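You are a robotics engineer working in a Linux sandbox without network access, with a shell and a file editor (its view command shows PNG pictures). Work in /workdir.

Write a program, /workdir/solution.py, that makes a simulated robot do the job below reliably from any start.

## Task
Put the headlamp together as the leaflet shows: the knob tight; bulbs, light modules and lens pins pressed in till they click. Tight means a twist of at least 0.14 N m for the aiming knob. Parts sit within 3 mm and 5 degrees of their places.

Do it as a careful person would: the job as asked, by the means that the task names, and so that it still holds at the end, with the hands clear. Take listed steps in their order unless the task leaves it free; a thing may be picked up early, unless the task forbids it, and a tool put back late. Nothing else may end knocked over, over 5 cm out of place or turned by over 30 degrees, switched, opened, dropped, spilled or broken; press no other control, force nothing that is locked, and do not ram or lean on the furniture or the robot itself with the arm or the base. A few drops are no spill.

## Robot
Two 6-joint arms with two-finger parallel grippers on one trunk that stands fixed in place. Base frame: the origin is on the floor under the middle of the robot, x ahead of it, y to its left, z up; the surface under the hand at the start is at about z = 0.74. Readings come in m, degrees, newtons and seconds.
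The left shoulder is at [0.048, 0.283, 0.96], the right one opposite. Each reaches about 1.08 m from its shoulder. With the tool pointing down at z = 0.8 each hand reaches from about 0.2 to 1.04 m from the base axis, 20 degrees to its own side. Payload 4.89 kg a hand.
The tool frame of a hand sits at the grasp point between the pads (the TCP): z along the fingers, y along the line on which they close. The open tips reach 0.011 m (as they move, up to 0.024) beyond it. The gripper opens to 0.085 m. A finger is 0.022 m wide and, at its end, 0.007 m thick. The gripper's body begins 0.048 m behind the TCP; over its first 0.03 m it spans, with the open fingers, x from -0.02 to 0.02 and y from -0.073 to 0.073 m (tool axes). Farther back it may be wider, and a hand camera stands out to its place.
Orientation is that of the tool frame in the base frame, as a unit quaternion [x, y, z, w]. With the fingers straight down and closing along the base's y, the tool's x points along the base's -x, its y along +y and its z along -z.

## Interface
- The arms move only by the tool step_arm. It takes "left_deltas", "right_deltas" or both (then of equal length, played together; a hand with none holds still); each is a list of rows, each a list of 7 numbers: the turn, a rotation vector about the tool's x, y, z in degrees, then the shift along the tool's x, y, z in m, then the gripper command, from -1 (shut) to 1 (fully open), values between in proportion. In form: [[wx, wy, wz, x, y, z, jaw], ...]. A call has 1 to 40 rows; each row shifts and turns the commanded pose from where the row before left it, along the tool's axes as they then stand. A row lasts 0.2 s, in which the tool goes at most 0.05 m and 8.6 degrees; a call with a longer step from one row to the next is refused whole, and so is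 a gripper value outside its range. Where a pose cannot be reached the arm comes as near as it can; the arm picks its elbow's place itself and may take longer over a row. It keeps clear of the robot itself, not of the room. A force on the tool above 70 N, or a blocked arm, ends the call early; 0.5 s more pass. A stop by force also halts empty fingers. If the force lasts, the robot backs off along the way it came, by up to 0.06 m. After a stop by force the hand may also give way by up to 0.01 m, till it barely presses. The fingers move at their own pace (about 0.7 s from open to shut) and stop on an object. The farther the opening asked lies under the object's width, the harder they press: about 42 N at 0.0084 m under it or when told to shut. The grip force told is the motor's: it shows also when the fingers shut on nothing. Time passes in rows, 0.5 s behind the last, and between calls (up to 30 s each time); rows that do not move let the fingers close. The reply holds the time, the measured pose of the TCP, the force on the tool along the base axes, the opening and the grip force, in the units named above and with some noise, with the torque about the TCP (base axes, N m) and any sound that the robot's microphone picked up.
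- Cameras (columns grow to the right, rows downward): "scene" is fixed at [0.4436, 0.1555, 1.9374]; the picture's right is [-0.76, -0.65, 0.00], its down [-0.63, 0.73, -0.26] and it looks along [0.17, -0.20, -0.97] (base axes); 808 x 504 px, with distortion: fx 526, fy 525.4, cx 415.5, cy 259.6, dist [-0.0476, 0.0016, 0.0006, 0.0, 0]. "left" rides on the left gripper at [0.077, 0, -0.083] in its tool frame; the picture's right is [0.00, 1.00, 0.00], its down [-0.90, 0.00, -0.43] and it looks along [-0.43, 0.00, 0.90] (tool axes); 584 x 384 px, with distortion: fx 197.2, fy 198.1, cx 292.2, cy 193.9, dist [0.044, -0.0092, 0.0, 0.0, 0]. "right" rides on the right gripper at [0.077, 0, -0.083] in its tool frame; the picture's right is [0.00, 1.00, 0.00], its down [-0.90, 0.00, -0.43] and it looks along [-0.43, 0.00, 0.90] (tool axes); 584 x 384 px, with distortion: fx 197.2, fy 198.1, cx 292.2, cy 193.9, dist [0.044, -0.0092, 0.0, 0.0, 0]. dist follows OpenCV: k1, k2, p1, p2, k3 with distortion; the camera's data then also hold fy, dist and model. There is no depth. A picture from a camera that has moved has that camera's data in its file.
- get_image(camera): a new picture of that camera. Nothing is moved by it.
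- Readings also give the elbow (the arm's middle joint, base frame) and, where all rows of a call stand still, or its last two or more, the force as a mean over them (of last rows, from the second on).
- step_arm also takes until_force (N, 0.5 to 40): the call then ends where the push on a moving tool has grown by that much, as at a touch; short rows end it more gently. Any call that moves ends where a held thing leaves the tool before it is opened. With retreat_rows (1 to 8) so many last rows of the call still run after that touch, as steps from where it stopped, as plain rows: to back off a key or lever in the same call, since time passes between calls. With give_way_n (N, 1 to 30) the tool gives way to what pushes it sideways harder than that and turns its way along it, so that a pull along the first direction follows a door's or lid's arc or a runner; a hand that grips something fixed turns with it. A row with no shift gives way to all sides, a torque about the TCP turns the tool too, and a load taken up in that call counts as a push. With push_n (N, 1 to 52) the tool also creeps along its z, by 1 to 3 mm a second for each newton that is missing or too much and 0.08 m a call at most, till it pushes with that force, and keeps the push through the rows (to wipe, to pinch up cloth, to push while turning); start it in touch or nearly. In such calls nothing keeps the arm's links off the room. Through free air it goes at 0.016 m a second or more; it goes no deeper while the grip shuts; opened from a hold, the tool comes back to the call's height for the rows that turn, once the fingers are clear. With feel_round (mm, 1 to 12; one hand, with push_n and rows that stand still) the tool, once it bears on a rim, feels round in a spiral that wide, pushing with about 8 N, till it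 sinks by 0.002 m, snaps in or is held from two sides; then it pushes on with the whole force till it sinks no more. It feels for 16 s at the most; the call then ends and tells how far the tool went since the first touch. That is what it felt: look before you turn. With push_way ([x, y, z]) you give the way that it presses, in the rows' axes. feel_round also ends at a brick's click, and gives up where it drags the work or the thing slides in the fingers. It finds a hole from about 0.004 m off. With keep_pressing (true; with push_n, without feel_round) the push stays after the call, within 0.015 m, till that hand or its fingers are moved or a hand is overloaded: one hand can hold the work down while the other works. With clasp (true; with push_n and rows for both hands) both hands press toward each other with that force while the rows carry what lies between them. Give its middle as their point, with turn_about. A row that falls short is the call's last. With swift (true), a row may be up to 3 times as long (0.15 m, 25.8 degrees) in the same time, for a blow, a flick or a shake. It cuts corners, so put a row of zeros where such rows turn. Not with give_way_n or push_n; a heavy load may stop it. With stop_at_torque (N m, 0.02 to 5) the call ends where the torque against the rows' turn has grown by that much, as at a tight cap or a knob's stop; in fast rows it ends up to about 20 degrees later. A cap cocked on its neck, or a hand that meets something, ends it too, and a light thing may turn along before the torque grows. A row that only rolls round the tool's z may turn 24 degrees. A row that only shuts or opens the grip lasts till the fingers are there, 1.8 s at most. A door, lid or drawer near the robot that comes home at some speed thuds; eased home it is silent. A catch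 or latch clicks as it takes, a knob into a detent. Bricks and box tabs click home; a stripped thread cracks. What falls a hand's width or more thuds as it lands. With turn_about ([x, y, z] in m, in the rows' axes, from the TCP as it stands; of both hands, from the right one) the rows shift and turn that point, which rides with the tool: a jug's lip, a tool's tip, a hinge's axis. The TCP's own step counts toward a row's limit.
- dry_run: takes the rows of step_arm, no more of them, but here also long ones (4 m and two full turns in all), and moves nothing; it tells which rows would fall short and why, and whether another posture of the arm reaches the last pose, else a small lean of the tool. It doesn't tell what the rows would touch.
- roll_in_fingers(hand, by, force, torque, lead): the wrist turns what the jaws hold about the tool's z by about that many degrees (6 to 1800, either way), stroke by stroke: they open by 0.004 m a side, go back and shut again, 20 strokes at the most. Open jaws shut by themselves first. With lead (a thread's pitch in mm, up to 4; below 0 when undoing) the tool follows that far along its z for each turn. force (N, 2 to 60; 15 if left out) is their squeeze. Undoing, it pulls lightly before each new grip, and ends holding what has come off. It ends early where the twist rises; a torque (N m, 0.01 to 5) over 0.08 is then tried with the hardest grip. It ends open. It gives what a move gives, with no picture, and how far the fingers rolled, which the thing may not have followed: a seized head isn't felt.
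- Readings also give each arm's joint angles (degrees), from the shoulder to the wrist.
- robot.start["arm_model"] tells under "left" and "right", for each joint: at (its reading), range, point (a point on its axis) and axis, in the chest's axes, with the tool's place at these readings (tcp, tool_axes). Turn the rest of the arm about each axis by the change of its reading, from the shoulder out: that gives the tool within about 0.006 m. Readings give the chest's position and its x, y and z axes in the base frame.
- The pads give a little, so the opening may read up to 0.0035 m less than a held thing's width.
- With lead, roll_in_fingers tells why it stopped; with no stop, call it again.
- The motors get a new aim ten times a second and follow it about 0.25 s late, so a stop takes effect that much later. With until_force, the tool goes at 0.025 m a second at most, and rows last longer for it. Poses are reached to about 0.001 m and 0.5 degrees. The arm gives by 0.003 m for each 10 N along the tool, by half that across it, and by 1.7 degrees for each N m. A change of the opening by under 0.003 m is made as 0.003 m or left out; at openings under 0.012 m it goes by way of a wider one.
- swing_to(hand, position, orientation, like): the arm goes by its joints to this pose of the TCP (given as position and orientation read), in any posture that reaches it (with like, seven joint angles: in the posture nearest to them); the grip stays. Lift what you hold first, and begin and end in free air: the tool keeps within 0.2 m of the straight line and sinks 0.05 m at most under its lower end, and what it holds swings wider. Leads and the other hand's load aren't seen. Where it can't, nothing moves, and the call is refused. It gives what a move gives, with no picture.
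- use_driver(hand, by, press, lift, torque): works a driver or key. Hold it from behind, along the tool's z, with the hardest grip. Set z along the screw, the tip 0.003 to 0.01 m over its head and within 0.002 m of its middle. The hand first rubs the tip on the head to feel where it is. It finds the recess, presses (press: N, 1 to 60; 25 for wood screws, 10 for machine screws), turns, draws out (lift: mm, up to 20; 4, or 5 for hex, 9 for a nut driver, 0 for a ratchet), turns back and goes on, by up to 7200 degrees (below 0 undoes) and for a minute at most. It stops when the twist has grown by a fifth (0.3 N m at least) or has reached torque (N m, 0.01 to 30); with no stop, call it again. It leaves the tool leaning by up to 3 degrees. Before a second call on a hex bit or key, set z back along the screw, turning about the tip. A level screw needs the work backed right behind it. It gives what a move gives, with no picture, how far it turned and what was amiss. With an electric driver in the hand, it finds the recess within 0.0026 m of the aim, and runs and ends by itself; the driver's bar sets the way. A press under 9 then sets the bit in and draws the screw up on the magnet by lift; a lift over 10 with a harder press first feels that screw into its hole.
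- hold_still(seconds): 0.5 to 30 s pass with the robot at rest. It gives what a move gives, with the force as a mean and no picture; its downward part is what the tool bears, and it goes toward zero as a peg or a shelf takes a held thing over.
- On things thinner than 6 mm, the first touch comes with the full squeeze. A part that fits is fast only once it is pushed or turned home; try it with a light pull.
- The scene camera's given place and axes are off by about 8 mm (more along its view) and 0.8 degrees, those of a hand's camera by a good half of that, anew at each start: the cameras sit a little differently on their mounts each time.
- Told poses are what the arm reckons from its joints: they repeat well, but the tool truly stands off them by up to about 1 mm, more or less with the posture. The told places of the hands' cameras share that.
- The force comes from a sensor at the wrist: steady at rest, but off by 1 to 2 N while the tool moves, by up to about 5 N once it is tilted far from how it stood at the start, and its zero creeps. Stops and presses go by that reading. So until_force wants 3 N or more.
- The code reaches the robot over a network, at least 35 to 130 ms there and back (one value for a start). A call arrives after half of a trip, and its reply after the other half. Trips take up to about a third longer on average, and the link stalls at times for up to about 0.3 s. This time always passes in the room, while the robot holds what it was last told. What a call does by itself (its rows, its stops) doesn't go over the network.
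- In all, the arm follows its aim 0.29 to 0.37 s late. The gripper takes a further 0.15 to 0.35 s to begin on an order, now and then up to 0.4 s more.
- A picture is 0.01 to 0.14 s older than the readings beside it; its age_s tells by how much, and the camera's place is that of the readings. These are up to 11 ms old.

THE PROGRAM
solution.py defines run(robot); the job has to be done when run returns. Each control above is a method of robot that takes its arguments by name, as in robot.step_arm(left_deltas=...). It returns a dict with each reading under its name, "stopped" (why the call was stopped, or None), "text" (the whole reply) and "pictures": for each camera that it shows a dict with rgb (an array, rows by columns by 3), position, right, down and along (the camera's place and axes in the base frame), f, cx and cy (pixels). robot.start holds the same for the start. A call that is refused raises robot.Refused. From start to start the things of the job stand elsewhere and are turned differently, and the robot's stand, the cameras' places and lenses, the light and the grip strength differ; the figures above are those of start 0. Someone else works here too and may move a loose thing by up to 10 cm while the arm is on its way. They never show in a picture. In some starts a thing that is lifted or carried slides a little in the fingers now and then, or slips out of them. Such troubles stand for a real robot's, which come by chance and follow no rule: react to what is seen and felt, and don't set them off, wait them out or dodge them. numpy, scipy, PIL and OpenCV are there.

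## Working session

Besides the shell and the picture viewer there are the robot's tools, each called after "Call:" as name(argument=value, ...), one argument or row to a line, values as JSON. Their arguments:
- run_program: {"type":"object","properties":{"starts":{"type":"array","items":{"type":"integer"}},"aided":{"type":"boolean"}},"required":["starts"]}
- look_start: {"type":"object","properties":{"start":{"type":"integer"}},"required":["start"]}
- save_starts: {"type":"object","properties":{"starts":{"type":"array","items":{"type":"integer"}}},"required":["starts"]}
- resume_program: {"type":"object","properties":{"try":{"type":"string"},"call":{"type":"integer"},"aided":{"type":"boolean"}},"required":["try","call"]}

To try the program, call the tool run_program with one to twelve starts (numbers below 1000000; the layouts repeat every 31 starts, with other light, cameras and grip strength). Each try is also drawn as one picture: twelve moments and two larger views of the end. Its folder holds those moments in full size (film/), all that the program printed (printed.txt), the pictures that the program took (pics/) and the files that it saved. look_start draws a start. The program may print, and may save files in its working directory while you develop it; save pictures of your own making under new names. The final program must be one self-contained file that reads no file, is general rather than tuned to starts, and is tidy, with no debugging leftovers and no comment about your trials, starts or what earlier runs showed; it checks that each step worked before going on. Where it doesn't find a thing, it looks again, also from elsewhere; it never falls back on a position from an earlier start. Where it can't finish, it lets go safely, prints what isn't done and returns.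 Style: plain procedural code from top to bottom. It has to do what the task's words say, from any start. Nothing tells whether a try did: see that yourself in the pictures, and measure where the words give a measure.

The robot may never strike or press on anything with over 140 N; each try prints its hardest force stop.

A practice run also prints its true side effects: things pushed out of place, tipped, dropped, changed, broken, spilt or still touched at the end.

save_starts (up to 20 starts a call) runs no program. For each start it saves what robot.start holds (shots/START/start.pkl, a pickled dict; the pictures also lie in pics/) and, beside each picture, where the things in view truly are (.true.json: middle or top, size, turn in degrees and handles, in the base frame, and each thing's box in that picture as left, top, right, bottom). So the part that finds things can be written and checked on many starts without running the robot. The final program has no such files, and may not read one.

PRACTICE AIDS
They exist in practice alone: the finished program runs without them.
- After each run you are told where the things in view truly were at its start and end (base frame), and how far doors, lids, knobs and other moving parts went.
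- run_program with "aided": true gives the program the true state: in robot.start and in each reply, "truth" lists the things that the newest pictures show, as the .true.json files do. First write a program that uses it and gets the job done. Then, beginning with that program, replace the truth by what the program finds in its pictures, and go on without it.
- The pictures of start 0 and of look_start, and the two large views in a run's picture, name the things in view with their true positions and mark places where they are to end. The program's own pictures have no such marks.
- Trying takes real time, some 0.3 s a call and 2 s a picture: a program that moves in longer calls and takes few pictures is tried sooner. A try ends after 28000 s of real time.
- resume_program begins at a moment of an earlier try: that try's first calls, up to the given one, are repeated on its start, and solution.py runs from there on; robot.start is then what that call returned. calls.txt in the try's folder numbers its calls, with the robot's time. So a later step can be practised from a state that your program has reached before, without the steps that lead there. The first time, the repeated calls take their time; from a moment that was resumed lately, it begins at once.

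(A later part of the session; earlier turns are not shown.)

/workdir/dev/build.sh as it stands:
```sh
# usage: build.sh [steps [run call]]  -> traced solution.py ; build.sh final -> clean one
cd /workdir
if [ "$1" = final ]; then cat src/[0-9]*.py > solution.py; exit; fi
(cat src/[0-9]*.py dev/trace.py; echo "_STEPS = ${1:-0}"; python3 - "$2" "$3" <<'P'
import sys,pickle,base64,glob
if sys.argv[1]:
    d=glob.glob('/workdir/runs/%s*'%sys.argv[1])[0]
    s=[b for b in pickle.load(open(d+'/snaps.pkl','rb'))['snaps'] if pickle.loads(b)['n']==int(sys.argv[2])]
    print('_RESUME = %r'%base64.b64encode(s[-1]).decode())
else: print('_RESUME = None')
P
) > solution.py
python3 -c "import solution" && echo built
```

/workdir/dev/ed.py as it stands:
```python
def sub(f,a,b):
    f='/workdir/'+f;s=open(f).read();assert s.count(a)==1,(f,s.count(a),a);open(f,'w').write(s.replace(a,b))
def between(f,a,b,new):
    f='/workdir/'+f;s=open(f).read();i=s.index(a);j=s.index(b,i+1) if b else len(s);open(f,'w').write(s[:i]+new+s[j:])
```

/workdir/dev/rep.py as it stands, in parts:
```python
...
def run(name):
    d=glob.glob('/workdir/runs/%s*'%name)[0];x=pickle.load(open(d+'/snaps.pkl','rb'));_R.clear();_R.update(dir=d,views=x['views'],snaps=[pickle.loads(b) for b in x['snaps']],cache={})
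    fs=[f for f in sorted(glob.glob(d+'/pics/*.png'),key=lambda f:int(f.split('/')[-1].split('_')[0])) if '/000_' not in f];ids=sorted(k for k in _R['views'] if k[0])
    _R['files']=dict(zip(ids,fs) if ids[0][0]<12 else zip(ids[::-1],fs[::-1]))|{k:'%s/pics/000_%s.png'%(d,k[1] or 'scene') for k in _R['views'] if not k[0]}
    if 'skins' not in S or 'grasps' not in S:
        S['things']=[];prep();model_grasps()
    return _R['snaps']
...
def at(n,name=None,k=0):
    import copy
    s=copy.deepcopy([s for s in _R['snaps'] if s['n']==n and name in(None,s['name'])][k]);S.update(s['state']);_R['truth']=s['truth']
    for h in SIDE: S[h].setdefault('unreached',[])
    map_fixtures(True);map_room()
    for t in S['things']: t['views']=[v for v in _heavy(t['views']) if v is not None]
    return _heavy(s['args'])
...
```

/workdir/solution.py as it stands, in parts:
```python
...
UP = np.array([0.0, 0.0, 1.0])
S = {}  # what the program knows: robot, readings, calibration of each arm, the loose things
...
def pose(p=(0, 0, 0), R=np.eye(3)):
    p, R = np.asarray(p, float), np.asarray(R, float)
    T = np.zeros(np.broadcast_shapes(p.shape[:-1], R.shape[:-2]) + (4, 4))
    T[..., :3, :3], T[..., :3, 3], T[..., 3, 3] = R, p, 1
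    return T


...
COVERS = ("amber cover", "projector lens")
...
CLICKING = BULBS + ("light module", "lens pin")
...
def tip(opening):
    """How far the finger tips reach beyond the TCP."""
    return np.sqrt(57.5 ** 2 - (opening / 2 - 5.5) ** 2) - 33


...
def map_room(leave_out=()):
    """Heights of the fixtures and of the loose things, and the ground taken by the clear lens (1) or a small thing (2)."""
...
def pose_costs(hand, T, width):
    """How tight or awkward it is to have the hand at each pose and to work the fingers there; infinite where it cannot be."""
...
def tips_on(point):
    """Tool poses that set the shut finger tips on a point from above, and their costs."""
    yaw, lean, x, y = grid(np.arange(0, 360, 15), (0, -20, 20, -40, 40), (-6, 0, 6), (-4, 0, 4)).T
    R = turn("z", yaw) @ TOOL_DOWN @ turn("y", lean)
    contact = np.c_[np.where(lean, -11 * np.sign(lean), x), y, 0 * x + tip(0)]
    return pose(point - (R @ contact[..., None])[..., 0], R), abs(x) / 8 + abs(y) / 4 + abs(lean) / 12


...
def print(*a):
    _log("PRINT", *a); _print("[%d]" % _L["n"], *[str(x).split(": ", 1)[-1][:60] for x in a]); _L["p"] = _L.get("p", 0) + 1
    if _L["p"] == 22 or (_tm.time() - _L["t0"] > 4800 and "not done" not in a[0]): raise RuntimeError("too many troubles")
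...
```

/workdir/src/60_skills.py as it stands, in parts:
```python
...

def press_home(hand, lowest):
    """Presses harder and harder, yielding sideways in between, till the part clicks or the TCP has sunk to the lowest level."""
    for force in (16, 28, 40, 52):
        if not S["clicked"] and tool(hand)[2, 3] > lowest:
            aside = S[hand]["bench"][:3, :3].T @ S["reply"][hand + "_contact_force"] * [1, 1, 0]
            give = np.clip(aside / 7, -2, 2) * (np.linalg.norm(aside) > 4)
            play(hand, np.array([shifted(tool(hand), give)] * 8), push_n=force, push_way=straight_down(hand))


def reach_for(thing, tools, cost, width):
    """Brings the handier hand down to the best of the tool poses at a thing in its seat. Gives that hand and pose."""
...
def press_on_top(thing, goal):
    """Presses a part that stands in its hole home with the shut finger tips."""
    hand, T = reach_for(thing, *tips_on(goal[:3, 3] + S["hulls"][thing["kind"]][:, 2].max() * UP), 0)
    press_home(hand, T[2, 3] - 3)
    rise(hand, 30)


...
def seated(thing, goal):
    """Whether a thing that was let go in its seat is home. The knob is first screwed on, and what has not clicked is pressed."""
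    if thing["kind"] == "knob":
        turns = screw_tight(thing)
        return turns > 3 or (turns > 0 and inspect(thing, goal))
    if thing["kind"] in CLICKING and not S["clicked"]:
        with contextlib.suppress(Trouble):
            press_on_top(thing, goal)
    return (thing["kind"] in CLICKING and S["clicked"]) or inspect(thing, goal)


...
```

```bash
cd /workdir; python3 - <<'E'
exec(open('dev/ed.py').read())
sub('src/60_skills.py','''def press_home(hand, lowest):
    """Presses harder and harder, yielding sideways in between, till the part clicks or the TCP has sunk to the lowest level."""
    for force in (16, 28, 40, 52):''','''def press_home(hand, lowest, forces=(16, 28, 40, 52)):
    """Presses harder and harder, yielding sideways in between, till the part clicks or the TCP has sunk to the lowest level."""
    for force in forces:''')
sub('src/60_skills.py','''    """Presses a part that stands in its hole home with the shut finger tips."""
    hand, T = reach_for(thing, *tips_on(goal[:3, 3] + S["hulls"][thing["kind"]][:, 2].max() * UP), 0)
    press_home(hand, T[2, 3] - 3)
''','''    """Presses a part that stands in its hole home with the shut finger tips; a cover only lightly, to set it level."""
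    hand, T = reach_for(thing, *tips_on(goal[:3, 3] + S["hulls"][thing["kind"]][:, 2].max() * UP), 0)
    if thing["kind"] in COVERS:
        press_home(hand, T[2, 3] - 3, [8])
    else:
        press_home(hand, T[2, 3] - 3)
''')
sub('src/60_skills.py','''    if thing["kind"] in CLICKING and not S["clicked"]:
        with contextlib''','''    if thing["kind"] in CLICKING + COVERS and not S["clicked"]:
        with contextlib''')
E
python3 - <<'E'
exec(open('/workdir/dev/rep.py').read())
run('023_start74');a=at(570,'inspect');th,goal=a
for kind,g in (('projector lens',goal),('amber cover',pose([17,-74,65.5]))):
    tools,cost=tips_on(g[:3,3]+S['hulls'][kind][:,2].max()*UP)
    map_room([th])
    costs=np.array([pose_costs(h,tools,0)+cost+3*S[h]['parked'] for h in S['hands']])
    T=tools[costs.min(0).argmin()];print(kind,S['hulls'][kind][:,2].max(),costs.min(1),T[:3,3],T[:3,2],tip(0))
E
bash dev/build.sh final; python3 -c "import solution"; python3 -m pyflakes solution.py 2>&1 | head; grep -n "#" solution.py | grep -v -- "-----"; wc solution.py; awk 'length>150' solution.py | wc -l
```

```text
projector lens 12.315789 [0.   5.01] [ 17.    74.   107.55] [ 0.  0. -1.] 24.23635208501674
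amber cover 7.5 [0.01 3.  ] [ 17.   -74.    97.24] [ 0.  0. -1.] 24.23635208501674
python3.13: No module named pyflakes
15:S = {}  # what the program knows: robot, readings, calibration of each arm, the loose things
146:# How each part can rest on a flat top, apart from its heading.
152:# Where each part stands upright in a holder, and where it belongs in the end.
596:# How far off may be: the camera's turn and shift on its mount, its zoom, the bench's shift and turn.
761:# Ranges of warmth, greenness and brightness, with the table as white.
822:CLEAR, LIKELY = 0.43, 0.29  # agreements with which a part counts as seen
835:        # Edges that fall together in the picture count only once.
964:        # A long straight edge agrees just as well farther along.
1202:REGRASP = 2.5  # what putting a part down and taking it again costs, beside the costs of tight or awkward poses
1203:HOVER = {"knob": 7, "projector lens": 3}  # how far over its goal a part is brought: onto its thread, or so that the tips clear a rim
1512:# How far above its seat a part stands at most once it has found its hole, before it is pressed or screwed home.
1704:        # What it felt counts for more than the level, since the thing may have slid in the fingers.
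 1882 13367 97913 solution.py
0
```

```bash
cd /workdir; cat src/40_views.py src/42_fit.py src/43_find.py
```

```text
# ---------------------------------------------------------------- pictures

# How far off may be: the camera's turn and shift on its mount, its zoom, the bench's shift and turn.
ARM_SPREAD = np.array([0.6, 0.6, 0.6, 4, 4, 8, 0.004, 30, 30, 0.3, 3])


def camera_pose(picture):
    axes = np.array([picture["right"], picture["down"], picture["along"]], float).T
    return pose(np.array(picture["position"]) * 1000, Rotation.from_matrix(axes).as_matrix())


def make_view(picture, hand):
    """An undistorted picture with the pixels marked that the hand itself leaves free."""
    K = np.array([[picture["f"], 0, picture["cx"]], [0, picture["fy"], picture["cy"]], [0, 0, 1]], float)
    height, width = picture["rgb"].shape[:2]
    u, v = cv2.initUndistortRectifyMap(K, np.array(picture["dist"], float), None, K, (width, height), cv2.CV_32FC1)
    rgb = cv2.remap(picture["rgb"].astype(np.float32) / 255, u, v, cv2.INTER_CUBIC, borderMode=cv2.BORDER_REPLICATE)
    view = {"hand": hand, "K": K, "smooth": cv2.GaussianBlur(np.clip(rgb, 0.004, 1), (0, 0), 0.7), "told": camera_pose(picture)}
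    free = ((u > 1) & (u < width - 2) & (v > 1) & (v < height - 2)).astype(np.uint8)
    if hand:
        view["tool"] = pose(told_tool(hand)[:3, 3], (view["told"] @ inverse(CAMERA_MOUNT))[:3, :3])
        y, z = opening(hand) / 2, tip(opening(hand))
        blocks = [grid([-12, 12], [y - 0.5, y + 8], [z - 38, z + 1]), grid([-9, 9], [y, y + 14], [z - 38, z - 5]),
                  grid([-15, 15], [y - 1, y + 34], [z - 56, z - 37]), grid([-9, 9], [y + 20, 69], [-95, z - 48]),
                  np.r_[grid([-21, 21], [y - 1, y + 15], [z - 44]), grid([-21, 21], [5, 22], [-85])],
                  grid([-17, 17], [0, 30], [-100, -47])]
        mount = CAMERA_MOUNT @ S[hand]["mount"]
        for block in blocks:
            for side in (-1, 1):
                corners = pixels(K, carry(inverse(mount), block * [1, side, 1]))
                cv2.fillConvexPoly(free, cv2.convexHull(np.round(corners).astype(np.int32)), 0)
        free = cv2.erode(free, np.ones((5, 5), np.uint8))
    view["free"] = free
    return view


def eye_of(view):
    """The camera's pose in the bench frame, by the present calibration."""
    if not view["hand"]:
        return inverse(S["bench"]) @ view["told"]
    arm = S[view["hand"]]
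    return inverse(arm["bench"]) @ view["tool"] @ CAMERA_MOUNT @ arm["mount"]


def pixels(K, points):
    return points[..., :2] / np.maximum(points[..., 2:], 1) * [K[0, 0], K[1, 1]] + K[:2, 2]


def project(view, points):
    zoom = S[view["hand"]]["zoom"] if view["hand"] else 1
    return pixels(view["K"], carry(inverse(eye_of(view)), points) * [zoom, zoom, 1])


def sample(image, uv, outside=0):
    flat = uv.reshape(-1, 2).astype(np.float32)
    flat = np.r_[flat, np.zeros((200 - len(flat) % 200, 2), np.float32)].reshape(-1, 200, 2)
    values = cv2.remap(image, flat, None, cv2.INTER_LINEAR, borderValue=(outside,) * 4)
    return values.reshape(-1, *image.shape[2:])[:uv[..., 0].size].reshape(uv.shape[:-1] + image.shape[2:])


def find_bench(views):
    """Sets the bench frame roughly, by the two wooden boards and the dark housing. Tells how well they matched."""
    S["bench"] = pose([0, 0, 740])
    for hand in SIDE:
        S[hand]["bench"] = S["bench"]
    xs, ys = np.arange(0, 1400, 5), np.arange(-1200, 1200, 5)
    cells = grid(xs, ys, [18])
    sums, weights = np.zeros((len(cells), 2)), np.full(len(cells), 0.3)
    for view in views:
        rgb = view["smooth"] / np.median(view["smooth"][view["free"] > 0], axis=0)
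        red, green, blue = rgb.transpose(2, 0, 1)
        wood = np.clip((red - blue) / (red + blue) / 0.2, 0, 1) * (abs(2 * green - red - blue) < 0.4 * (red - blue))
        light = rgb.mean(2) / np.percentile(rgb.mean(2)[view["free"] > 0], 75)
        uv = project(view, cells)
        seen = sample(view["free"], uv)
        sums += seen[:, None] * sample(np.dstack([wood, np.clip((0.65 - light) / 0.2, 0, 1)]).astype(np.float32), uv)
        weights += seen
    maps = (sums / weights[:, None]).reshape(len(xs), len(ys), 2).astype(np.float32)
    offsets = np.arange(-450, 451, 5)
    best = (-1, None)
    for yaw in np.arange(-90, 90, 1.5):
        points = grid(offsets, offsets, [15]) @ turn("z", yaw)
        score = 0
        for shape, channel in (([LEFT_BOARD[0]], 0), ([RIGHT_BOARD[0]], 0), ([HOUSING[1]], 1)):
            d = depth(shape, points).reshape(len(offsets), -1)
            inside, around = d < 0, (d > 3) & (d < 30)
            kernel = (inside / inside.sum() - around / around.sum()).astype(np.float32)
            score = score + cv2.filter2D(maps[..., channel], -1, kernel, borderType=cv2.BORDER_CONSTANT) / 3
        i, j = np.unravel_index(score.argmax(), score.shape)
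        if score[i, j] > best[0]:
            best = (score[i, j], pose([xs[i], ys[j], 740], turn("z", yaw)))
    S["bench"] = S["left"]["bench"] = S["right"]["bench"] = best[1]
    return best[0]


def match_edges(view, shape, T, span, step):
    """For points on the shape's outline: the points, normals in the picture, places of the nearest edges, and weights."""
    eye = eye_of(view)
    points, ways = outline(shape, carry(inverse(T), eye[:3, 3]), step)
    world = carry(T, points)
    uv = project(view, world)
    along = unit(project(view, carry(T, points + ways)) - uv)
    normal = along[:, ::-1] * [1, -1]
    s = np.arange(-span - 2, span + 2.01, 0.5)
    lines = uv[:, None] + s[:, None] * normal[:, None]
    profile = sum(sample(view["smooth"], lines + k * along[:, None]) for k in (-0.8, 0, 0.8)) / 3
    slope = np.linalg.norm(profile[:, 2:] - profile[:, :-2], axis=2)
    contrast = slope / np.sqrt(np.linalg.norm(profile[:, 1:-1], axis=2) + 1e-4)
    peak = (slope[:, 1:-1] >= slope[:, :-2]) & (slope[:, 1:-1] > slope[:, 2:])
    merit = np.sqrt(contrast[:, 1:-1]) * peak * np.exp(-0.5 * (s[2:-2] / (0.6 * span + 0.5)) ** 2)
    rows, i = np.arange(len(uv)), merit.argmax(1) + 1
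    before, at, after = slope[rows, i - 1], slope[rows, i], slope[rows, i + 1]
    offset = np.clip(s[i + 1] + 0.25 * (before - after) / np.minimum(before - 2 * at + after, -1e-9), -span, span)
    weight = np.clip((contrast[rows, i] - 0.012) / 0.03, 0, 1) * (merit.max(1) > 0)
    weight *= sample(view["free"], uv) * (carry(inverse(eye), world)[:, 2] > 30)
    keep = weight > 0
    return points[keep], normal[keep], ((uv * normal).sum(1) + offset)[keep], weight[keep]


def robust_step(residuals, weight, spread, start, scale):
    """One robust Gauss-Newton step; the unknowns stand at start and are expected within spread of zero."""
    n = len(spread)
    r = residuals(np.zeros(n))
    J = np.array([(residuals(d) - r) / 0.02 for d in np.diag(spread) * 0.02]).T
    x = np.zeros(n)
    for _ in range(8):
        w = weight / (1 + ((r + J @ x) / scale) ** 2)
        x = -np.linalg.solve(J.T @ (J * w[:, None]) + np.eye(n), J.T @ (w * r) + start / spread)
    return x * spread, r + J @ x


def fit_arm(hand, views, errors, spans, step):
    """Fits the camera's mount and the bench's place in this arm's reckoning to the fixtures; with the misfit in pixels."""
    arm = S[hand]

    def apply(x):
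        arm["errors"], arm["mount"], arm["zoom"] = x, pose(x[3:6], twist(x[:3])), 1 + x[6]
        arm["bench"] = S["bench"] @ pose(x[7:10], turn("z", x[10]))

    def residuals(dx):
        apply(errors + dx)
        return np.concatenate([(project(view, m[0]) * m[1]).sum(1) - m[2] for view, m in matches])

    for span in spans:
        apply(errors)
        matches = [(view, match_edges(view, shape, pose(), span, step)) for view in views for shape in FIXTURES]
        dx, misfit = robust_step(residuals, np.concatenate([m[3] for _, m in matches]), ARM_SPREAD, errors, span / 5)
        errors = errors + dx
    apply(errors)
    return np.minimum(abs(misfit), 1).mean(), errors


def calibrate(hand, views, tries):
    """Fits an arm to all its views, from several first guesses."""
    views = [view for view in views if view["hand"] == hand]
    random = np.random.default_rng(0)
    best = (np.inf, S[hand]["errors"])
    guesses = [best[1], np.r_[np.zeros(7), S[OTHER[hand]]["errors"][7:]]]
    for attempt in range(tries):
        scatter = random.normal(size=11) * [0.2, 0.2, 0.2, 2, 2, 5, 0, 3, 3, 0, 0.7]
        guess = guesses[attempt] if attempt < 2 else scatter + best[1] * (attempt % 2)
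        best = min(best, fit_arm(hand, views, guess, (8, 6, 4, 3, 2), 10), key=lambda fit: fit[0])
    return fit_arm(hand, views, best[1], (3, 2, 1.5), 4)[0]


# ---------------------------------------------------------------- finding the parts

# Ranges of warmth, greenness and brightness, with the table as white.
COLOURS = {"dark": ((-0.2, 0.12), (-0.07, 0.07), (0.01, 0.62)), "white": ((-0.1, 0.1), (-0.05, 0.05), (1.12, 4)),
           "glass": ((-0.18, 0.05), (-0.05, 0.05), (0.75, 2)), "metal": ((-0.25, 0.2), (-0.06, 0.06), (0.2, 4)),
           "clear": ((-0.2, 0.3), (-0.05, 0.05), (0.55, 2)), "amber": ((0.9, 3), (-0.15, 0.1), (0.2, 2)),
           "blue": ((-0.5, -0.2), (-0.06, 0.06), (0.65, 2)), "green": ((-1, 0), (0.22, 2), (0.1, 1.3)),
           "red": ((0.6, 3), (-2, -0.33), (0.1, 1.2)), "gold": ((0.2, 1.6), (0.03, 0.5), (0.3, 2)),
           "paper": ((-0.1, 0.2), (-0.05, 0.05), (1.05, 4)), "black": ((-0.25, 1), (-0.1, 0.1), (0.01, 0.58))}


def add_features(view):
    """Adds each pixel's tint, relative to the table, and the direction of its edge as a doubled angle."""
    table = grid(np.arange(-260, 400, 15), np.arange(-590, 590, 15), [0])
    table = table[(height_at(table, 14) == 0) & in_sight(view, table)]
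    shown = sample(view["smooth"], project(view, table)) if len(table) > 30 else view["smooth"][view["free"] > 0]
    rgb = view["smooth"] / np.median(shown, axis=0).astype(np.float32)
    light = rgb.mean(2)
    view["tint"] = np.dstack([(rgb[..., 0] - rgb[..., 2]) / light, 1.5 * (rgb[..., 1] / light - 1), np.log(light)])
    gx, gy = (cv2.Sobel(np.sqrt(rgb), -1, *way, scale=1 / 8) for way in ((1, 0), (0, 1)))
    energy = (gx * gx + gy * gy).sum(2)
    floor = 0.016 ** 2 + 4 * np.median(energy[view["free"] > 0])
    view["edges"] = np.dstack([(gx * gx - gy * gy).sum(2), 2 * (gx * gy).sum(2)]) * (view["free"] / (energy + floor))[..., None]


def likeness(tint, colour):
    low, high = np.array(COLOURS[colour]).T
    low[2], high[2] = np.log([low[2], high[2]])
    return np.exp(-((np.maximum(np.maximum(low - tint, tint - high), 0) / [0.09, 0.07, 0.15]) ** 2).sum(-1))


def in_sight(view, points, margin=0):
    """Which points the camera sees past its own hand and past what is in the height map."""
    eye = eye_of(view)
    seen = (sample(view["free"], project(view, points)) > 0) & (carry(inverse(eye), points)[..., 2] > 30)
    ray = eye[:3, 3] - points
    ray = ray / np.maximum(ray[..., 2:], 0.3 * np.linalg.norm(ray, axis=-1, keepdims=True))
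    for rise in (2, 6, 11, 17, 24, 32, 42, 53, 65):
        above = points + rise * ray
        seen &= (above[..., 2] > height_at(above, margin)) | under_ear(above)
    return seen


def fit_part(kind, T, views, spread, spans, frame=None):
    """Fits a part's pose to the edges in the views. It is expected within spread (turns and shifts in the frame) of T."""
    shape, step = PARTS[kind], 6 if kind in PLATES else 2.5
    frame = pose(T[:3, 3]) if frame is None else frame
    x, in_frame = np.zeros(6), inverse(frame) @ T

    def moved(x):
        return frame @ pose(x[3:], twist(x[:3])) @ in_frame

    def residuals(dx):
        return np.concatenate([(project(view, carry(moved(x + dx), m[0])) * m[1]).sum(1) - m[2] for view, m in matches])

    for span in spans:
        matches = [(view, match_edges(view, shape, moved(x), span, step)) for view in views]
        weight = np.concatenate([m[3] * in_sight(view, carry(moved(x), m[0])) for view, m in matches])
        if weight.sum() > 3:
            x = x + robust_step(residuals, weight, np.array(spread, float), x, max(span / 4, 0.4))[0]
    return moved(x)


CLEAR, LIKELY = 0.43, 0.29  # agreements with which a part counts as seen


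def agreement(kind, T, views, shifts=np.zeros((1, 3)), colours=0.6):
    """How well edges and, with that weight, colours agree with the part at that pose, for each shift: from about 0 to 1."""
    edges, count, shares = np.zeros(len(shifts)), 0, {colour: [] for colour in S["spots"][kind]}
    for view in views:
        eye = carry(inverse(T), eye_of(view)[:3, 3])
        points, ways = outline(PARTS[kind], eye, 8 if kind in PLATES else 3)
        world = carry(T, points)
        seen = in_sight(view, world + shifts[len(shifts) // 2])
        uv = project(view, world)
        u, v = unit(project(view, carry(T, points + ways)) - uv).T
        # Edges that fall together in the picture count only once.
        weight = 1 / np.exp(-cdist(uv, uv, "sqeuclidean") / 4).sum(1)
        wanted = weight[:, None] * np.c_[v * v - u * u, -2 * u * v]
        edges += (sample(view["edges"], project(view, world[seen] + shifts[:, None])) * wanted[seen]).sum((1, 2))
        count += max(weight[seen].sum(), 0.4 * weight.sum())
        for colour, (spots, normals) in S["spots"][kind].items():
            world = carry(T, spots[(normals @ T[2, :3] > 0.4) & (normals @ unit(eye) > 0.4)])
            world = world[in_sight(view, world + shifts[len(shifts) // 2])]
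            shares[colour].append(likeness(sample(view["tint"], project(view, world + shifts[:, None])), colour))
    shares = [np.concatenate(share, 1).mean(1) for share in shares.values() if sum(s.shape[1] for s in share) > 3]
    return edges / max(count, 1) * np.prod(np.add(shares or [0], 0.03), 0) ** (colours / max(len(shares), 1))


def unexplained(view, place):
    """The view without the edges that the fixtures and the mapped things around the place account for."""
    edges, keep = view["edges"], np.ones(view["free"].shape, np.float32)
    for shape, T in [(shape, pose()) for shape in FIXTURES + [MASK_RAILS]] + [(PARTS[t["kind"]], t["pose"]) for t in S["mapped"]]:
        if depth(shape, carry(inverse(T), place)) < 70:
            points, ways = outline(shape, carry(inverse(T), eye_of(view)[:3, 3]), 2)
            near = np.linalg.norm(carry(T, points) - place, axis=1) < 130
            uv = project(view, carry(T, points[near]))
            u, v = unit(project(view, carry(T, (points + ways)[near])) - uv).T
            for aside in (-1.5, 0, 1.5):
                x, y = np.clip(np.round(uv + aside * np.c_[v, -u]), 0, np.array(keep.shape[::-1]) - 1).astype(int).T
                np.minimum.at(keep, (y, x), 1 - np.clip(2 * (unit(edges[y, x]) * np.c_[v * v - u * u, -2 * u * v]).sum(1) - 0.8, 0, 1))
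    return view | {"edges": edges * cv2.erode(keep, np.ones((3, 3), np.uint8))[..., None]}


def sharpness(view, points):
    """How much a view tells about the places; most from near and from above."""
    ray = eye_of(view)[:3, 3] - points
    distance = np.linalg.norm(ray, axis=-1)
    return (250 / distance) ** 4 * (ray[..., 2] / distance) ** 2


def best_views(views, point, radius):
    around = point + radius * grid([-1, 0, 1], [-1, 0, 1], [0]) + 6 * UP
    worth = [(sharpness(view, point) * in_sight(view, around).mean() ** 4, i) for i, view in enumerate(views)]
    return [views[i] for value, i in sorted(worth, reverse=True)[:3] if value > 0.02 * max(worth)[0]]


def top_view(views, cells, height):
    """Tint and edge strength at that height over the known things, blended from the views; and which cells were seen."""
    points = cells + (ground_at(cells, 2) + height)[:, None] * UP
    sums, weights = np.zeros((len(cells), 4)), np.full(len(cells), 1e-9)
    for view in views:
        i = np.flatnonzero(sharpness(view, points) > 0.01)
        weight = sharpness(view, points[i]) * in_sight(view, points[i], 2)
        layers = np.dstack([view["tint"], np.linalg.norm(view["edges"], axis=2)])
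        sums[i] += weight[:, None] * sample(layers, project(view, points[i]))
        weights[i] += weight
    return sums / weights[:, None], weights > 0.01


def clues(kind, views, window, on_top):
    """Places in the window where a part of this kind may lie, the likeliest first, each with the headings to try.

    A colourless part is sought on level ground, or with on_top as something pale on whatever stands there.
    """
    xs, ys = np.arange(window[0], window[1], 2), np.arange(window[2], window[3], 2)
    cells = grid(xs, ys, [0])
    layers, seen = top_view(views, cells, 8)
    colour = {"mask": "dark", "clear lens": "dark", "projector lens": "blue", "light module": "green",
              "lens pin": "red", "amber cover": "amber", "amber bulb": "amber"}.get(kind)
    ground, taken = height_at(cells), read_map(S["taken"], cells)
    if colour:
        cue = likeness(layers[:, :3], colour) * (ground < (20 if kind in PLATES else 110)) * (taken < 2)
    elif on_top:
        cue = np.maximum(likeness(layers[:, :3], "glass"), likeness(layers[:, :3], "white")) * (ground > 0) * (ground < 75) * (taken == 0)
    else:
        level = -cv2.dilate(-ground.reshape(len(xs), -1), disc(2)).ravel() > height_at(cells, 5) - 3
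        cue = np.maximum(layers[:, 3] * likeness(layers[:, :3], "metal"), likeness(layers[:, :3], "glass") * (ground > 0))
        cue *= level * (ground < 40) * (taken == 0)
    cue = (cue * seen * (cells[:, 0] > TABLE[0] + 3) * (abs(cells[:, 1]) < TABLE[3] - 12)).reshape(len(xs), -1).astype(np.float32)
    radius = 26 if kind in PLATES + COVERS + ("bowl",) else 12
    if kind in PLATES:
        yaws, offsets, scores = np.arange(0, 180, 4), np.arange(-150, 151, 2), []
        dark = [body for body in PARTS[kind] if body[-1] == "dark"]
        for yaw in yaws:
            d = depth(dark, grid(offsets, offsets, [dark[0][3] + 2.5]) @ turn("z", yaw)).reshape(len(offsets), -1)
            kernel = (d < 0) / (d < 0).sum() - 0.5 * (abs(d - 10) < 4) / (abs(d - 10) < 4).sum()
            scores.append(cv2.filter2D(cue, -1, kernel.astype(np.float32), borderType=cv2.BORDER_CONSTANT))
        scores = np.array(scores)
    else:
        scores = cv2.GaussianBlur(cue, (0, 0), radius / 4, borderType=cv2.BORDER_CONSTANT)[None]
    found = []
    while scores.max() > 0.1 and len(found) < (4 if kind in PLATES else 12):
        k, i, j = np.unravel_index(scores.argmax(), scores.shape)
        found.append((np.array([xs[i], ys[j], 0.0]), yaws[k] + np.array([0, 180]) if kind in PLATES else np.arange(0, 360, 20)))
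        scores[:, np.hypot(xs[:, None] - xs[i], ys - ys[j]) < (1.0 if kind == "bowl" else 1.3) * radius] = 0
    return found


def ground_at(points, margin=0):
    """The height of what a thing would lie on at these points: under the housing's ears, not on them."""
    return np.where(under_ear(points * [1, 1, 0]), 8 * (abs(points[..., 0]) < 70), np.maximum(height_at(points, margin), 0))


def resting(kind, T):
    """The poses lowered or raised till the part lies on what is under it."""
    hull = S["hulls"][kind] @ np.swapaxes(T[..., :3, :3], -1, -2)
    return shifted(T, ((ground_at(T[..., None, :3, 3] + hull * 0.8) - hull[..., 2]).max(-1) - T[..., 2, 3])[..., None] * UP)


def settled(kind, T):
    """The pose of rest that is nearest to a fitted one, in a holder or on a flat top; None where there is none near."""
    for place in HOLDERS.get(kind, ()):
        if np.linalg.norm(T[:3, 3] - place) < 5 and T[2, 2] > 0.98:
            return pose(place, turn("z", np.degrees(np.arctan2(T[1, 0], T[0, 0]))))
    ups = [R[2] for R in RESTS[kind][:1 if kind in PLATES else None]]
    if kind in ROUND:
        ups = [np.r_[unit(T[2, :2]) * np.hypot(*up[:2]), up[2]] for up in ups]
    if kind == "light module":
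        ups += [up * [-1, -1, 1] for up in ups]
    up = max(ups, key=lambda up: T[2, :3] @ up)
    flat = resting(kind, pose(T[:3, 3], twist(np.degrees(np.cross(T[:3, :3] @ up, UP))) @ T[:3, :3]))
    return flat if T[2, :3] @ up > 0.98 and abs(flat[2, 3] - T[2, 3]) < 3.5 else None


def refine(kind, T, views):
    """The part's pose fitted from a rough one, at rest where that agrees about as well; with its agreement."""
    spread, spans = ([6, 6, 6, 8, 8, 8], (8, 6, 4, 3, 2)) if kind in PLATES else ([8, 8, 12, 4, 4, 3], (3, 2, 1.5))
    T = fit_part(kind, T, views, spread, spans)
    score, flat = agreement(kind, T, views)[0], settled(kind, T)
    if flat is not None:
        flat = fit_part(kind, flat, views, [0.2, 0.2, 5, 2, 2, 0.1], (2, 1.5))
        at_rest, level = agreement(kind, flat, views)[0] + 0.035, np.ptp(ground_at(carry(flat, S["hulls"][kind]))) < 1
        score, T = max(score, at_rest), flat if at_rest + 0.08 * level > score else T
    if kind in CLICKING and abs(T[2, 2]) < 0.5:
        # A long straight edge agrees just as well farther along.
        score -= max(agreement(kind, T, views, np.outer([-45, 0, 45], T[:3, 2] * [1, 1, 0]))[::2].min(), 0)
    return score * (abs(T[1, 3]) < TABLE[3] - 22 and T[0, 3] < TABLE[1] - 60), T


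def match(kind, place, yaws, views):
    """The pose near the place that agrees best with the views, with its agreement. On uneven ground the part may lean anyhow."""
    radius = 100 if kind in PLATES else 25 if kind in COVERS + ("bowl",) else 12
    middle = place + (ground_at(place, 5) + 8) * UP
    views = [unexplained(view, middle) if kind in PALE else view for view in best_views(views, middle, radius)]
    if not views:
        return 0, None
    best, guesses = (0, None), []
    for hole in HOLDERS.get(kind, []) + [(x, y, 19) for x, y in MODULE_HOLDERS + BULB_HOLDERS] * (kind == "lens pin"):
        if np.hypot(*(hole - place)[:2]) < 20:
            shifts = grid(np.arange(-4, 5), np.arange(-4, 5), [0])
            T = pose(hole + shifts[agreement(kind, pose(hole), views, shifts).argmax()])
            best = max(best, refine(kind, T, views), key=lambda fit: fit[0])
    offsets = np.arange(-15, 16, 2.5) if kind == "bowl" else np.arange(-10, 11, 2.5)
    places = place + grid(offsets, offsets, [0])
    uneven = kind not in PLATES and np.ptp(ground_at(places, 8) - ground_at(places)) > 2
    leaning = [R @ roll for R in turned("y", -22, -45, -68, -112, -135, -158) for roll in turned("z", 0, 90)[:1 + (kind not in ROUND)]]
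    for rests, sinks, price in ((RESTS[kind], [0], 0), (leaning * int(uneven), [0, -5], 0.07)):
        for R in rests * int(price == 0 or best[0] < 0.55):
            for yaw in yaws[:1] if abs(R[2, 2]) > 0.999 and kind in ROUND else yaws:
                T = shifted(resting(kind, pose(places, turn("z", yaw) @ R)), np.outer(sinks, UP)[:, None]).reshape(-1, 4, 4)
                scores = agreement(kind, T[0], views, T[:, :3, 3] - T[0, :3, 3])
                guesses.append((scores.max(), T[scores.argmax()]))
        guesses.sort(key=lambda guess: -guess[0])
        fits = [refine(kind, T, views) for score, T in guesses[:4] if score > 0.12]
        best, guesses = max([best] + [(score - price, T) for score, T in fits], key=lambda fit: fit[0]), []
    return best


def find_leaflet(views, near, reach, colours):
    """The pose of the leaflet, which leans back behind the housing, within reach (x, y, yaw) of a pose; with its agreement."""
    shifts = grid(np.arange(-reach[0], reach[0] + 1, 4), np.arange(-reach[1], reach[1] + 1, 6), [0])
    guesses = []
    for yaw in np.degrees(np.arctan2(-near[0, 1], near[1, 1])) + np.arange(-reach[2], reach[2] + 1, 2):
        T = pose([*near[:2, 3], 136], turn("z", yaw) @ turn("y", -60.5))
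        scores = agreement("leaflet", T, views, shifts, colours)
        guesses.append((scores.max(), shifted(T, shifts[scores.argmax()])))
    T = fit_part("leaflet", max(guesses, key=lambda guess: guess[0])[1], views, [0.5, 1, 3, 6, 6, 2], (6, 4, 3, 2))
    return agreement("leaflet", T, views, colours=colours)[0], T


def overlaps(kind, T):
    """Whether a part at that pose would run into a part that is known, or lie in one of its own kind."""
    core = carry(T, S["hulls"][kind] * 0.8)
    for thing in S["things"]:
        if thing["pose"] is not None and not thing["hand"]:
            shape = [body for body in PARTS[thing["kind"]] if body[-1] != "hole" or thing["kind"] != kind]
            if (depth(shape, carry(inverse(thing["pose"]), core)) < -1).mean() > 0.04:
                return True
    return False


def search(views, window):
    """Looks in the views for the parts whose place is not known: first for clear matches, then for likely ones."""
    for least in (CLEAR, LIKELY):
        for kind in PARTS:
            missing = [thing for thing in S["things"] if thing["kind"] == kind and thing["pose"] is None and not thing["hand"]]
            if kind == "leaflet" or not missing:
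                continue
            map_room()
            fits = []
            places = clues(kind, views, window, on_top=False)
            if least == LIKELY and kind in PALE:
                places += clues(kind, views, window, on_top=True)
            for place, yaws in places:
                sure = [T[:2, 3] for score, T in fits if score > CLEAR + 0.08]
                if len(sure) < len(missing) and all(np.linalg.norm(p - place[:2]) > 22 for p in sure):
                    fits.append(match(kind, place, yaws, views))
            for score, T in sorted(fits, key=lambda fit: -fit[0]):
                doubted = score > least and any(k == kind and np.linalg.norm(p - T[:3, 3]) < 12 for k, p in S["mistakes"])
                if missing and score > least + 0.2 * doubted and not overlaps(kind, T):
                    nearest = min(range(len(missing)), key=lambda i: np.linalg.norm(missing[i]["last"] - T[:3, 3]))
                    missing.pop(nearest).update(pose=T, last=T[:3, 3], score=score, views=[], fresh=False)
```

Call:
run_program(
  starts=[93,94,108,110,117,123],
)

```text
start 93: the program ran to its end; ended at 1870 s after 925 calls; force stops 0; side effects: none; picture: runs/024_start93/film.png
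truly, at the start (base frame, m): reflector bowl middle [0.728, 0.123, 0.758], turned -6.0 degrees; reflector bowl middle [0.864, 0.13, 0.758], turned 83.0 degrees; reflector bowl middle [0.883, 0.026, 0.758], turned 155.0 degrees; projector lens middle [0.677, 0.428, 0.753], turned -37.0 degrees; amber cover middle [0.849, 0.268, 0.748], turned -155.0 degrees; headlamp mask middle [0.587, -0.026, 0.756], turned -88.0 degrees; polished headlamp lens middle [0.793, -0.379, 0.765], turned 105.0 degrees; white bulb middle [0.77, 0.447, 0.748], turned 122.0 degrees; white bulb middle [0.629, 0.134, 0.748], turned 104.0 degrees; amber bulb middle [0.486, 0.307, 0.748], turned 98.0 degrees; running light module middle [0.537, -0.178, 0.747], turned -170.0 degrees; running light module middle [0.851, -0.183, 0.747], turned 121.0 degrees; running light module middle [0.5, -0.239, 0.747], turned 148.0 degrees; running light module middle [0.51, -0.398, 0.747], turned 0.0 degrees; lens pin middle [0.527, -0.508, 0.748], turned -107.0 degrees; lens pin middle [0.582, -0.52, 0.748], turned -79.0 degrees
truly, at the end (base frame, m): reflector bowl middle [0.773, -0.031, 0.786], turned -65.0 degrees; projector lens middle [0.772, 0.043, 0.811], turned 115.0 degrees; amber cover middle [0.772, -0.104, 0.805], turned 162.0 degrees; headlamp mask middle [0.755, -0.03, 0.808], turned -90.0 degrees; polished headlamp lens middle [0.755, -0.03, 0.816], turned 90.0 degrees; white bulb middle [0.772, -0.03, 0.776], turned 12.0 degrees; running light module middle [0.719, 0.048, 0.79], turned -90.0 degrees; running light module middle [0.719, -0.004, 0.79], turned -90.0 degrees; running light module middle [0.719, -0.056, 0.79], turned -90.0 degrees; running light module middle [0.719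, -0.108, 0.79], turned 90.0 degrees; lens pin middle [0.831, -0.1, 0.803], turned -102.0 degrees; lens pin middle [0.831, 0.04, 0.803], turned -170.0 degrees; lens pin middle [0.679, -0.1, 0.803], turned -13.0 degrees; lens pin middle [0.679, 0.04, 0.804], turned 122.0 degrees; aiming knob middle [0.755, -0.176, 0.8], turned 12.0 degrees; yellow coating block middle [0.57, -0.875, 0.758], turned -78.0 degrees
amber cover: the amber cover stopped -2.0 mm over its place
amber cover: the amber cover stopped -1.6 mm over its place
the headlamp is put together

start 94: the program ran to its end; ended at 1931 s after 905 calls; force stops 0; side effects: none; picture: runs/024_start94/film.png
truly, at the start (base frame, m): reflector bowl middle [0.604, 0.334, 0.758], turned -91.0 degrees; reflector bowl middle [0.743, 0.22, 0.758], turned 106.0 degrees; reflector bowl middle [0.731, 0.32, 0.758], turned 121.0 degrees; projector lens middle [0.53, 0.211, 0.771], turned 1.0 degrees; amber cover middle [0.614, 0.095, 0.766], turned 80.0 degrees; headlamp mask middle [0.478, -0.13, 0.756], turned -89.0 degrees; polished headlamp lens middle [0.676, -0.536, 0.759], turned 175.0 degrees; white bulb middle [0.511, 0.286, 0.748], turned 67.0 degrees; white bulb middle [0.773, -0.153, 0.748], turned 31.0 degrees; amber bulb middle [0.465, 0.04, 0.748], turned 109.0 degrees; running light module middle [0.617, -0.342, 0.747], turned -110.0 degrees; running light module middle [0.588, -0.394, 0.747], turned -92.0 degrees; running light module middle [0.749, -0.36, 0.747], turned 172.0 degrees; running light module middle [0.512, -0.684, 0.747], turned 124.0 degrees; lens pin middle [0.56, -0.11, 0.746], turned -115.0 degrees; lens pin middle [0.561, -0.43, 0.746], turned 166.0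 degrees
truly, at the end (base frame, m): reflector bowl middle [0.672, -0.131, 0.786], turned 165.0 degrees; projector lens middle [0.672, -0.056, 0.811], turned -179.0 degrees; amber cover middle [0.672, -0.204, 0.805], turned -47.0 degrees; headlamp mask middle [0.655, -0.13, 0.808], turned -90.0 degrees; polished headlamp lens middle [0.654, -0.13, 0.816], turned 90.0 degrees; white bulb middle [0.672, -0.13, 0.776], turned 169.0 degrees; running light module middle [0.619, -0.208, 0.79], turned -90.0 degrees; running light module middle [0.619, -0.156, 0.79], turned -90.0 degrees; running light module middle [0.619, -0.104, 0.791], turned -90.0 degrees; running light module middle [0.619, -0.052, 0.79], turned -90.0 degrees; lens pin middle [0.731, -0.2, 0.803], turned 168.0 degrees; lens pin middle [0.579, -0.2, 0.803], turned -147.0 degrees; lens pin middle [0.731, -0.06, 0.803], turned -79.0 degrees; lens pin middle [0.579, -0.06, 0.803], turned -148.0 degrees; aiming knob middle [0.655, -0.276, 0.8], turned 53.0 degrees; yellow coating block middle [0.47, -0.975, 0.758], turned -78.0 degrees
knob: the knob is not where it was
light module: the fingers met something 3 mm over the light module
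lens pin: the lens pin slipped out of the fingers
the headlamp is put together

start 108: the program ran to its end; ended at 1750 s after 834 calls; force stops 0; side effects: none; picture: runs/024_start108/film.png
truly, at the start (base frame, m): reflector bowl middle [0.829, 0.455, 0.758], turned 106.0 degrees; reflector bowl middle [0.735, 0.36, 0.77], turned -90.0 degrees; reflector bowl middle [0.815, 0.226, 0.758], turned 98.0 degrees; projector lens middle [0.526, 0.162, 0.772], turned -78.0 degrees; amber cover middle [0.732, 0.257, 0.766], turned 167.0 degrees; headlamp mask middle [0.53, 0.07, 0.756], turned -90.0 degrees; polished headlamp lens middle [0.705, -0.255, 0.77], turned -90.0 degrees; white bulb middle [0.817, 0.305, 0.748], turned -146.0 degrees; white bulb middle [0.759, 0.547, 0.748], turned 155.0 degrees; amber bulb middle [0.62, 0.554, 0.748], turned 167.0 degrees; running light module middle [0.828, -0.136, 0.747], turned -83.0 degrees; running light module middle [0.787, -0.078, 0.752], turned 142.0 degrees; running light module middle [0.627, -0.09, 0.753], turned -121.0 degrees; running light module middle [0.572, -0.434, 0.747], turned 21.0 degrees; lens pin middle [0.47, -0.089, 0.748], turned -103.0 degrees; lens pin middle [0.456, -0.193, 0.748], turned 78.0 degrees
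truly, at the end (base frame, m): reflector bowl middle [0.721, 0.07, 0.786], turned 133.0 degrees; projector lens middle [0.722, 0.144, 0.811], turned -166.0 degrees; amber cover middle [0.722, -0.004, 0.805], turned 129.0 degrees; headlamp mask middle [0.705, 0.069, 0.808], turned -90.0 degrees; polished headlamp lens middle [0.705, 0.07, 0.816], turned -90.0 degrees; white bulb middle [0.722, 0.07, 0.776], turned 100.0 degrees; running light module middle [0.669, 0.148, 0.79], turned 90.0 degrees; running light module middle [0.669, -0.008, 0.79], turned 90.0 degrees; running light module middle [0.669, 0.044, 0.79], turned 90.0 degrees; running light module middle [0.669, 0.096, 0.79], turned 90.0 degrees; lens pin middle [0.781, 0.14, 0.804], turned 167.0 degrees; lens pin middle [0.629, 0.14, 0.803], turned -57.0 degrees; lens pin middle [0.629, 0.0, 0.803], turned 144.0 degrees; lens pin middle [0.781, 0.0, 0.803], turned -90.0 degrees; aiming knob middle [0.705, -0.076, 0.8], turned 43.0 degrees; yellow coating block middle [0.52, -0.775, 0.758], turned -78.0 degrees
the headlamp is put together

start 110: the program ran to its end; ended at 1954 s after 953 calls; force stops 0; side effects: none; picture: runs/024_start110/film.png
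truly, at the start (base frame, m): reflector bowl middle [0.589, 0.461, 0.758], turned -127.0 degrees; reflector bowl middle [0.856, 0.442, 0.758], turned 47.0 degrees; reflector bowl middle [0.859, 0.152, 0.758], turned 15.0 degrees; projector lens middle [0.733, 0.462, 0.753], turned 142.0 degrees; amber cover middle [0.836, 0.236, 0.758], turned 97.0 degrees; headlamp mask middle [0.58, 0.02, 0.756], turned -90.0 degrees; polished headlamp lens middle [0.806, -0.287, 0.767], turned 176.0 degrees; white bulb middle [0.552, 0.18, 0.748], turned -39.0 degrees; white bulb middle [0.901, -0.073, 0.748], turned -111.0 degrees; amber bulb middle [0.744, 0.179, 0.748], turned 25.0 degrees; running light module middle [0.662, -0.502, 0.747], turned 81.0 degrees; running light module middle [0.494, -0.336, 0.747], turned 137.0 degrees; running light module middle [0.635, -0.134, 0.747], turned -33.0 degrees; running light module middle [0.527, -0.142, 0.747], turned -69.0 degrees; lens pin middle [0.697, -0.445, 0.748], turned -169.0 degrees; lens pin middle [0.575, -0.13, 0.748], turned 133.0 degrees
truly, at the end (base frame, m): reflector bowl middle [0.772, 0.02, 0.786], turned 69.0 degrees; projector lens middle [0.772, 0.094, 0.811], turned -117.0 degrees; amber cover middle [0.772, -0.053, 0.805], turned 68.0 degrees; headlamp mask middle [0.755, 0.021, 0.808], turned -90.0 degrees; polished headlamp lens middle [0.755, 0.02, 0.816], turned -90.0 degrees; white bulb middle [0.772, 0.02, 0.776], turned -104.0 degrees; running light module middle [0.719, 0.046, 0.79], turned 90.0 degrees; running light module middle [0.719, -0.058, 0.79], turned 89.0 degrees; running light module middle [0.719, 0.098, 0.79], turned 90.0 degrees; running light module middle [0.719, -0.006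, 0.79], turned -90.0 degrees; lens pin middle [0.831, -0.05, 0.804], turned 168.0 degrees; lens pin middle [0.679, 0.09, 0.803], turned 166.0 degrees; lens pin middle [0.831, 0.09, 0.803], turned -102.0 degrees; lens pin middle [0.679, -0.05, 0.803], turned 11.0 degrees; aiming knob middle [0.755, -0.126, 0.8], turned -22.0 degrees; yellow coating block middle [0.57, -0.825, 0.758], turned -78.0 degrees
the headlamp is put together

start 117: the program ran to its end; ended at 1692 s after 882 calls; force stops 0; side effects: none; picture: runs/024_start117/film.png
truly, at the start (base frame, m): reflector bowl middle [0.617, 0.12, 0.758], turned -127.0 degrees; reflector bowl middle [0.768, -0.112, 0.758], turned 71.0 degrees; reflector bowl middle [0.416, -0.141, 0.758], turned 37.0 degrees; projector lens middle [0.469, 0.105, 0.753], turned 139.0 degrees; amber cover middle [0.551, -0.108, 0.766], turned -83.0 degrees; headlamp mask middle [0.48, -0.33, 0.756], turned -90.0 degrees; polished headlamp lens middle [0.706, -0.713, 0.765], turned -95.0 degrees; white bulb middle [0.57, -0.173, 0.748], turned 143.0 degrees; white bulb middle [0.637, -0.194, 0.757], turned -19.0 degrees; amber bulb middle [0.555, 0.088, 0.748], turned 43.0 degrees; running light module middle [0.778, -0.452, 0.747], turned -146.0 degrees; running light module middle [0.596, -0.486, 0.755], turned 40.0 degrees; running light module middle [0.53, -0.819, 0.747], turned 40.0 degrees; running light module middle [0.56, -0.605, 0.747], turned -164.0 degrees; lens pin middle [0.568, -0.309, 0.748], turned -90.0 degrees; lens pin middle [0.477, -0.499, 0.748], turned 146.0 degrees
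truly, at the end (base frame, m): reflector bowl middle [0.672, -0.331, 0.786], turned 43.0 degrees; projector lens middle [0.672, -0.257, 0.811], turned 87.0 degrees; amber cover middle [0.672, -0.404, 0.805], turned -120.0 degrees; headlamp mask middle [0.655, -0.331, 0.808], turned -90.0 degrees; polished headlamp lens middle [0.655, -0.33, 0.816], turned 90.0 degrees; white bulb middle [0.672, -0.33, 0.776], turned 54.0 degrees; running light module middle [0.619, -0.409, 0.79], turned -90.0 degrees; running light module middle [0.619, -0.304, 0.79], turned -90.0 degrees; running light module middle [0.619, -0.252, 0.79], turned 90.0 degrees; running light module middle [0.619, -0.356, 0.79], turned -90.0 degrees; lens pin middle [0.579, -0.4, 0.803], turned -81.0 degrees; lens pin middle [0.579, -0.26, 0.803], turned -149.0 degrees; lens pin middle [0.731, -0.26, 0.803], turned -147.0 degrees; lens pin middle [0.731, -0.4, 0.803], turned -168.0 degrees; aiming knob middle [0.655, -0.476, 0.8], turned 40.0 degrees; short vane middle [0.572, 0.655, 0.755], turned -90.0 degrees
the headlamp is put together

start 123: the program ran to its end; ended at 1944 s after 907 calls; force stops 0; side effects: none; picture: runs/024_start123/film.png
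truly, at the start (base frame, m): reflector bowl middle [0.664, 0.528, 0.758], turned -13.0 degrees; reflector bowl middle [0.585, 0.56, 0.77], turned -90.0 degrees; reflector bowl middle [0.595, 0.43, 0.759], turned 74.0 degrees; projector lens middle [0.456, 0.569, 0.771], turned -177.0 degrees; amber cover middle [0.34, 0.419, 0.757], turned 170.0 degrees; headlamp mask middle [0.376, 0.277, 0.756], turned -90.0 degrees; polished headlamp lens middle [0.575, 0.017, 0.759], turned -1.0 degrees; white bulb middle [0.676, 0.653, 0.748], turned 105.0 degrees; white bulb middle [0.293, 0.558, 0.748], turned -179.0 degrees; amber bulb middle [0.682, 0.596, 0.748], turned 121.0 degrees; running light module middle [0.302, -0.058, 0.747], turned 32.0 degrees; running light module middle [0.312, -0.005, 0.747], turned 1.0 degrees; running light module middle [0.479, -0.222, 0.747], turned 72.0 degrees; running light module middle [0.467, -0.152, 0.747], turned -139.0 degrees; lens pin middle [0.352, -0.157, 0.748], turned 132.0 degrees; lens pin middle [0.541, -0.111, 0.748], turned 158.0 degrees
truly, at the end (base frame, m): reflector bowl middle [0.572, 0.27, 0.786], turned -11.0 degrees; projector lens middle [0.572, 0.344, 0.811], turned 68.0 degrees; amber cover middle [0.572, 0.196, 0.805], turned -143.0 degrees; headlamp mask middle [0.555, 0.27, 0.808], turned -90.0 degrees; polished headlamp lens middle [0.555, 0.27, 0.816], turned 90.0 degrees; white bulb middle [0.572, 0.27, 0.776], turned -110.0 degrees; running light module middle [0.519, 0.192, 0.79], turned -90.0 degrees; running light module middle [0.519, 0.244, 0.79], turned 90.0 degrees; running light module middle [0.519, 0.296, 0.79], turned 90.0 degrees; running light module middle [0.519, 0.348,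 0.79], turned -91.0 degrees; lens pin middle [0.631, 0.2, 0.803], turned 160.0 degrees; lens pin middle [0.479, 0.34, 0.803], turned -98.0 degrees; lens pin middle [0.47, 0.253, 0.746], turned 96.0 degrees; lens pin middle [0.631, 0.34, 0.803], turned -81.0 degrees; aiming knob middle [0.555, 0.124, 0.8], turned 12.0 degrees; orange coating block middle [0.365, -0.68, 0.758], turned -98.0 degrees
lens pin: the left arm cannot reach its pose
lens pin: the lens pin cannot be taken where it lies
lens pin: the lens pin cannot be taken where it lies
lens pin: the lens pin cannot be taken where it lies
lens pin: the lens pin cannot be taken where it lies
lens pin: the lens pin cannot be taken where it lies
lens pin: the lens pin cannot be taken where it lies
lens pin: the lens pin cannot be taken where it lies
lens pin: the lens pin cannot be taken where it lies
lens pin: the lens pin cannot be taken where it lies
lens pin: the lens pin cannot be taken where it lies
lens pin: the lens pin cannot be taken where it lies
lens pin: the lens pin cannot be taken where it lies
the lens pin has failed too often
not done: lens pin
```

```bash
cd /workdir; ls runs/024_start123 runs/024_start123/film; tail -30 runs/024_start123/calls.txt | cut -c1-200; cat runs/024_start123/printed.txt | head -5
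```

```text
runs/024_start123:
calls.txt
film
film.png
pics
printed.txt
solution.py

runs/024_start123/film:
00_0s.png
01_41s.png
02_88s.png
03_172s.png
04_324s.png
05_476s.png
06_657s.png
07_905s.png
08_1244s.png
09_1455s.png
10_1702s.png
11_1944s.png
878 1867.1 s get_image
879 1874.7 s step_arm
880 1874.9 s get_image
881 1877.1 s step_arm
882 1877.2 s get_image
883 1884.2 s step_arm
884 1884.3 s get_image
885 1886.5 s step_arm
886 1886.6 s get_image
887 1893.9 s step_arm
888 1894.0 s get_image
889 1896.2 s step_arm
890 1896.3 s get_image
891 1903.2 s step_arm
892 1903.3 s get_image
893 1905.5 s step_arm
894 1905.6 s get_image
895 1912.9 s step_arm
896 1913.0 s get_image
897 1915.2 s step_arm
898 1915.3 s get_image
899 1922.3 s step_arm
900 1922.4 s get_image
901 1924.6 s step_arm
902 1924.7 s get_image
903 1932.9 s step_arm
904 1933.0 s get_image
905 1936.1 s step_arm
906 1936.2 s get_image
907 1944.2 s step_arm
lens pin: the left arm cannot reach its pose
lens pin: the lens pin cannot be taken where it lies
lens pin: the lens pin cannot be taken where it lies
lens pin: the lens pin cannot be taken where it lies
lens pin: the lens pin cannot be taken where it lies
```

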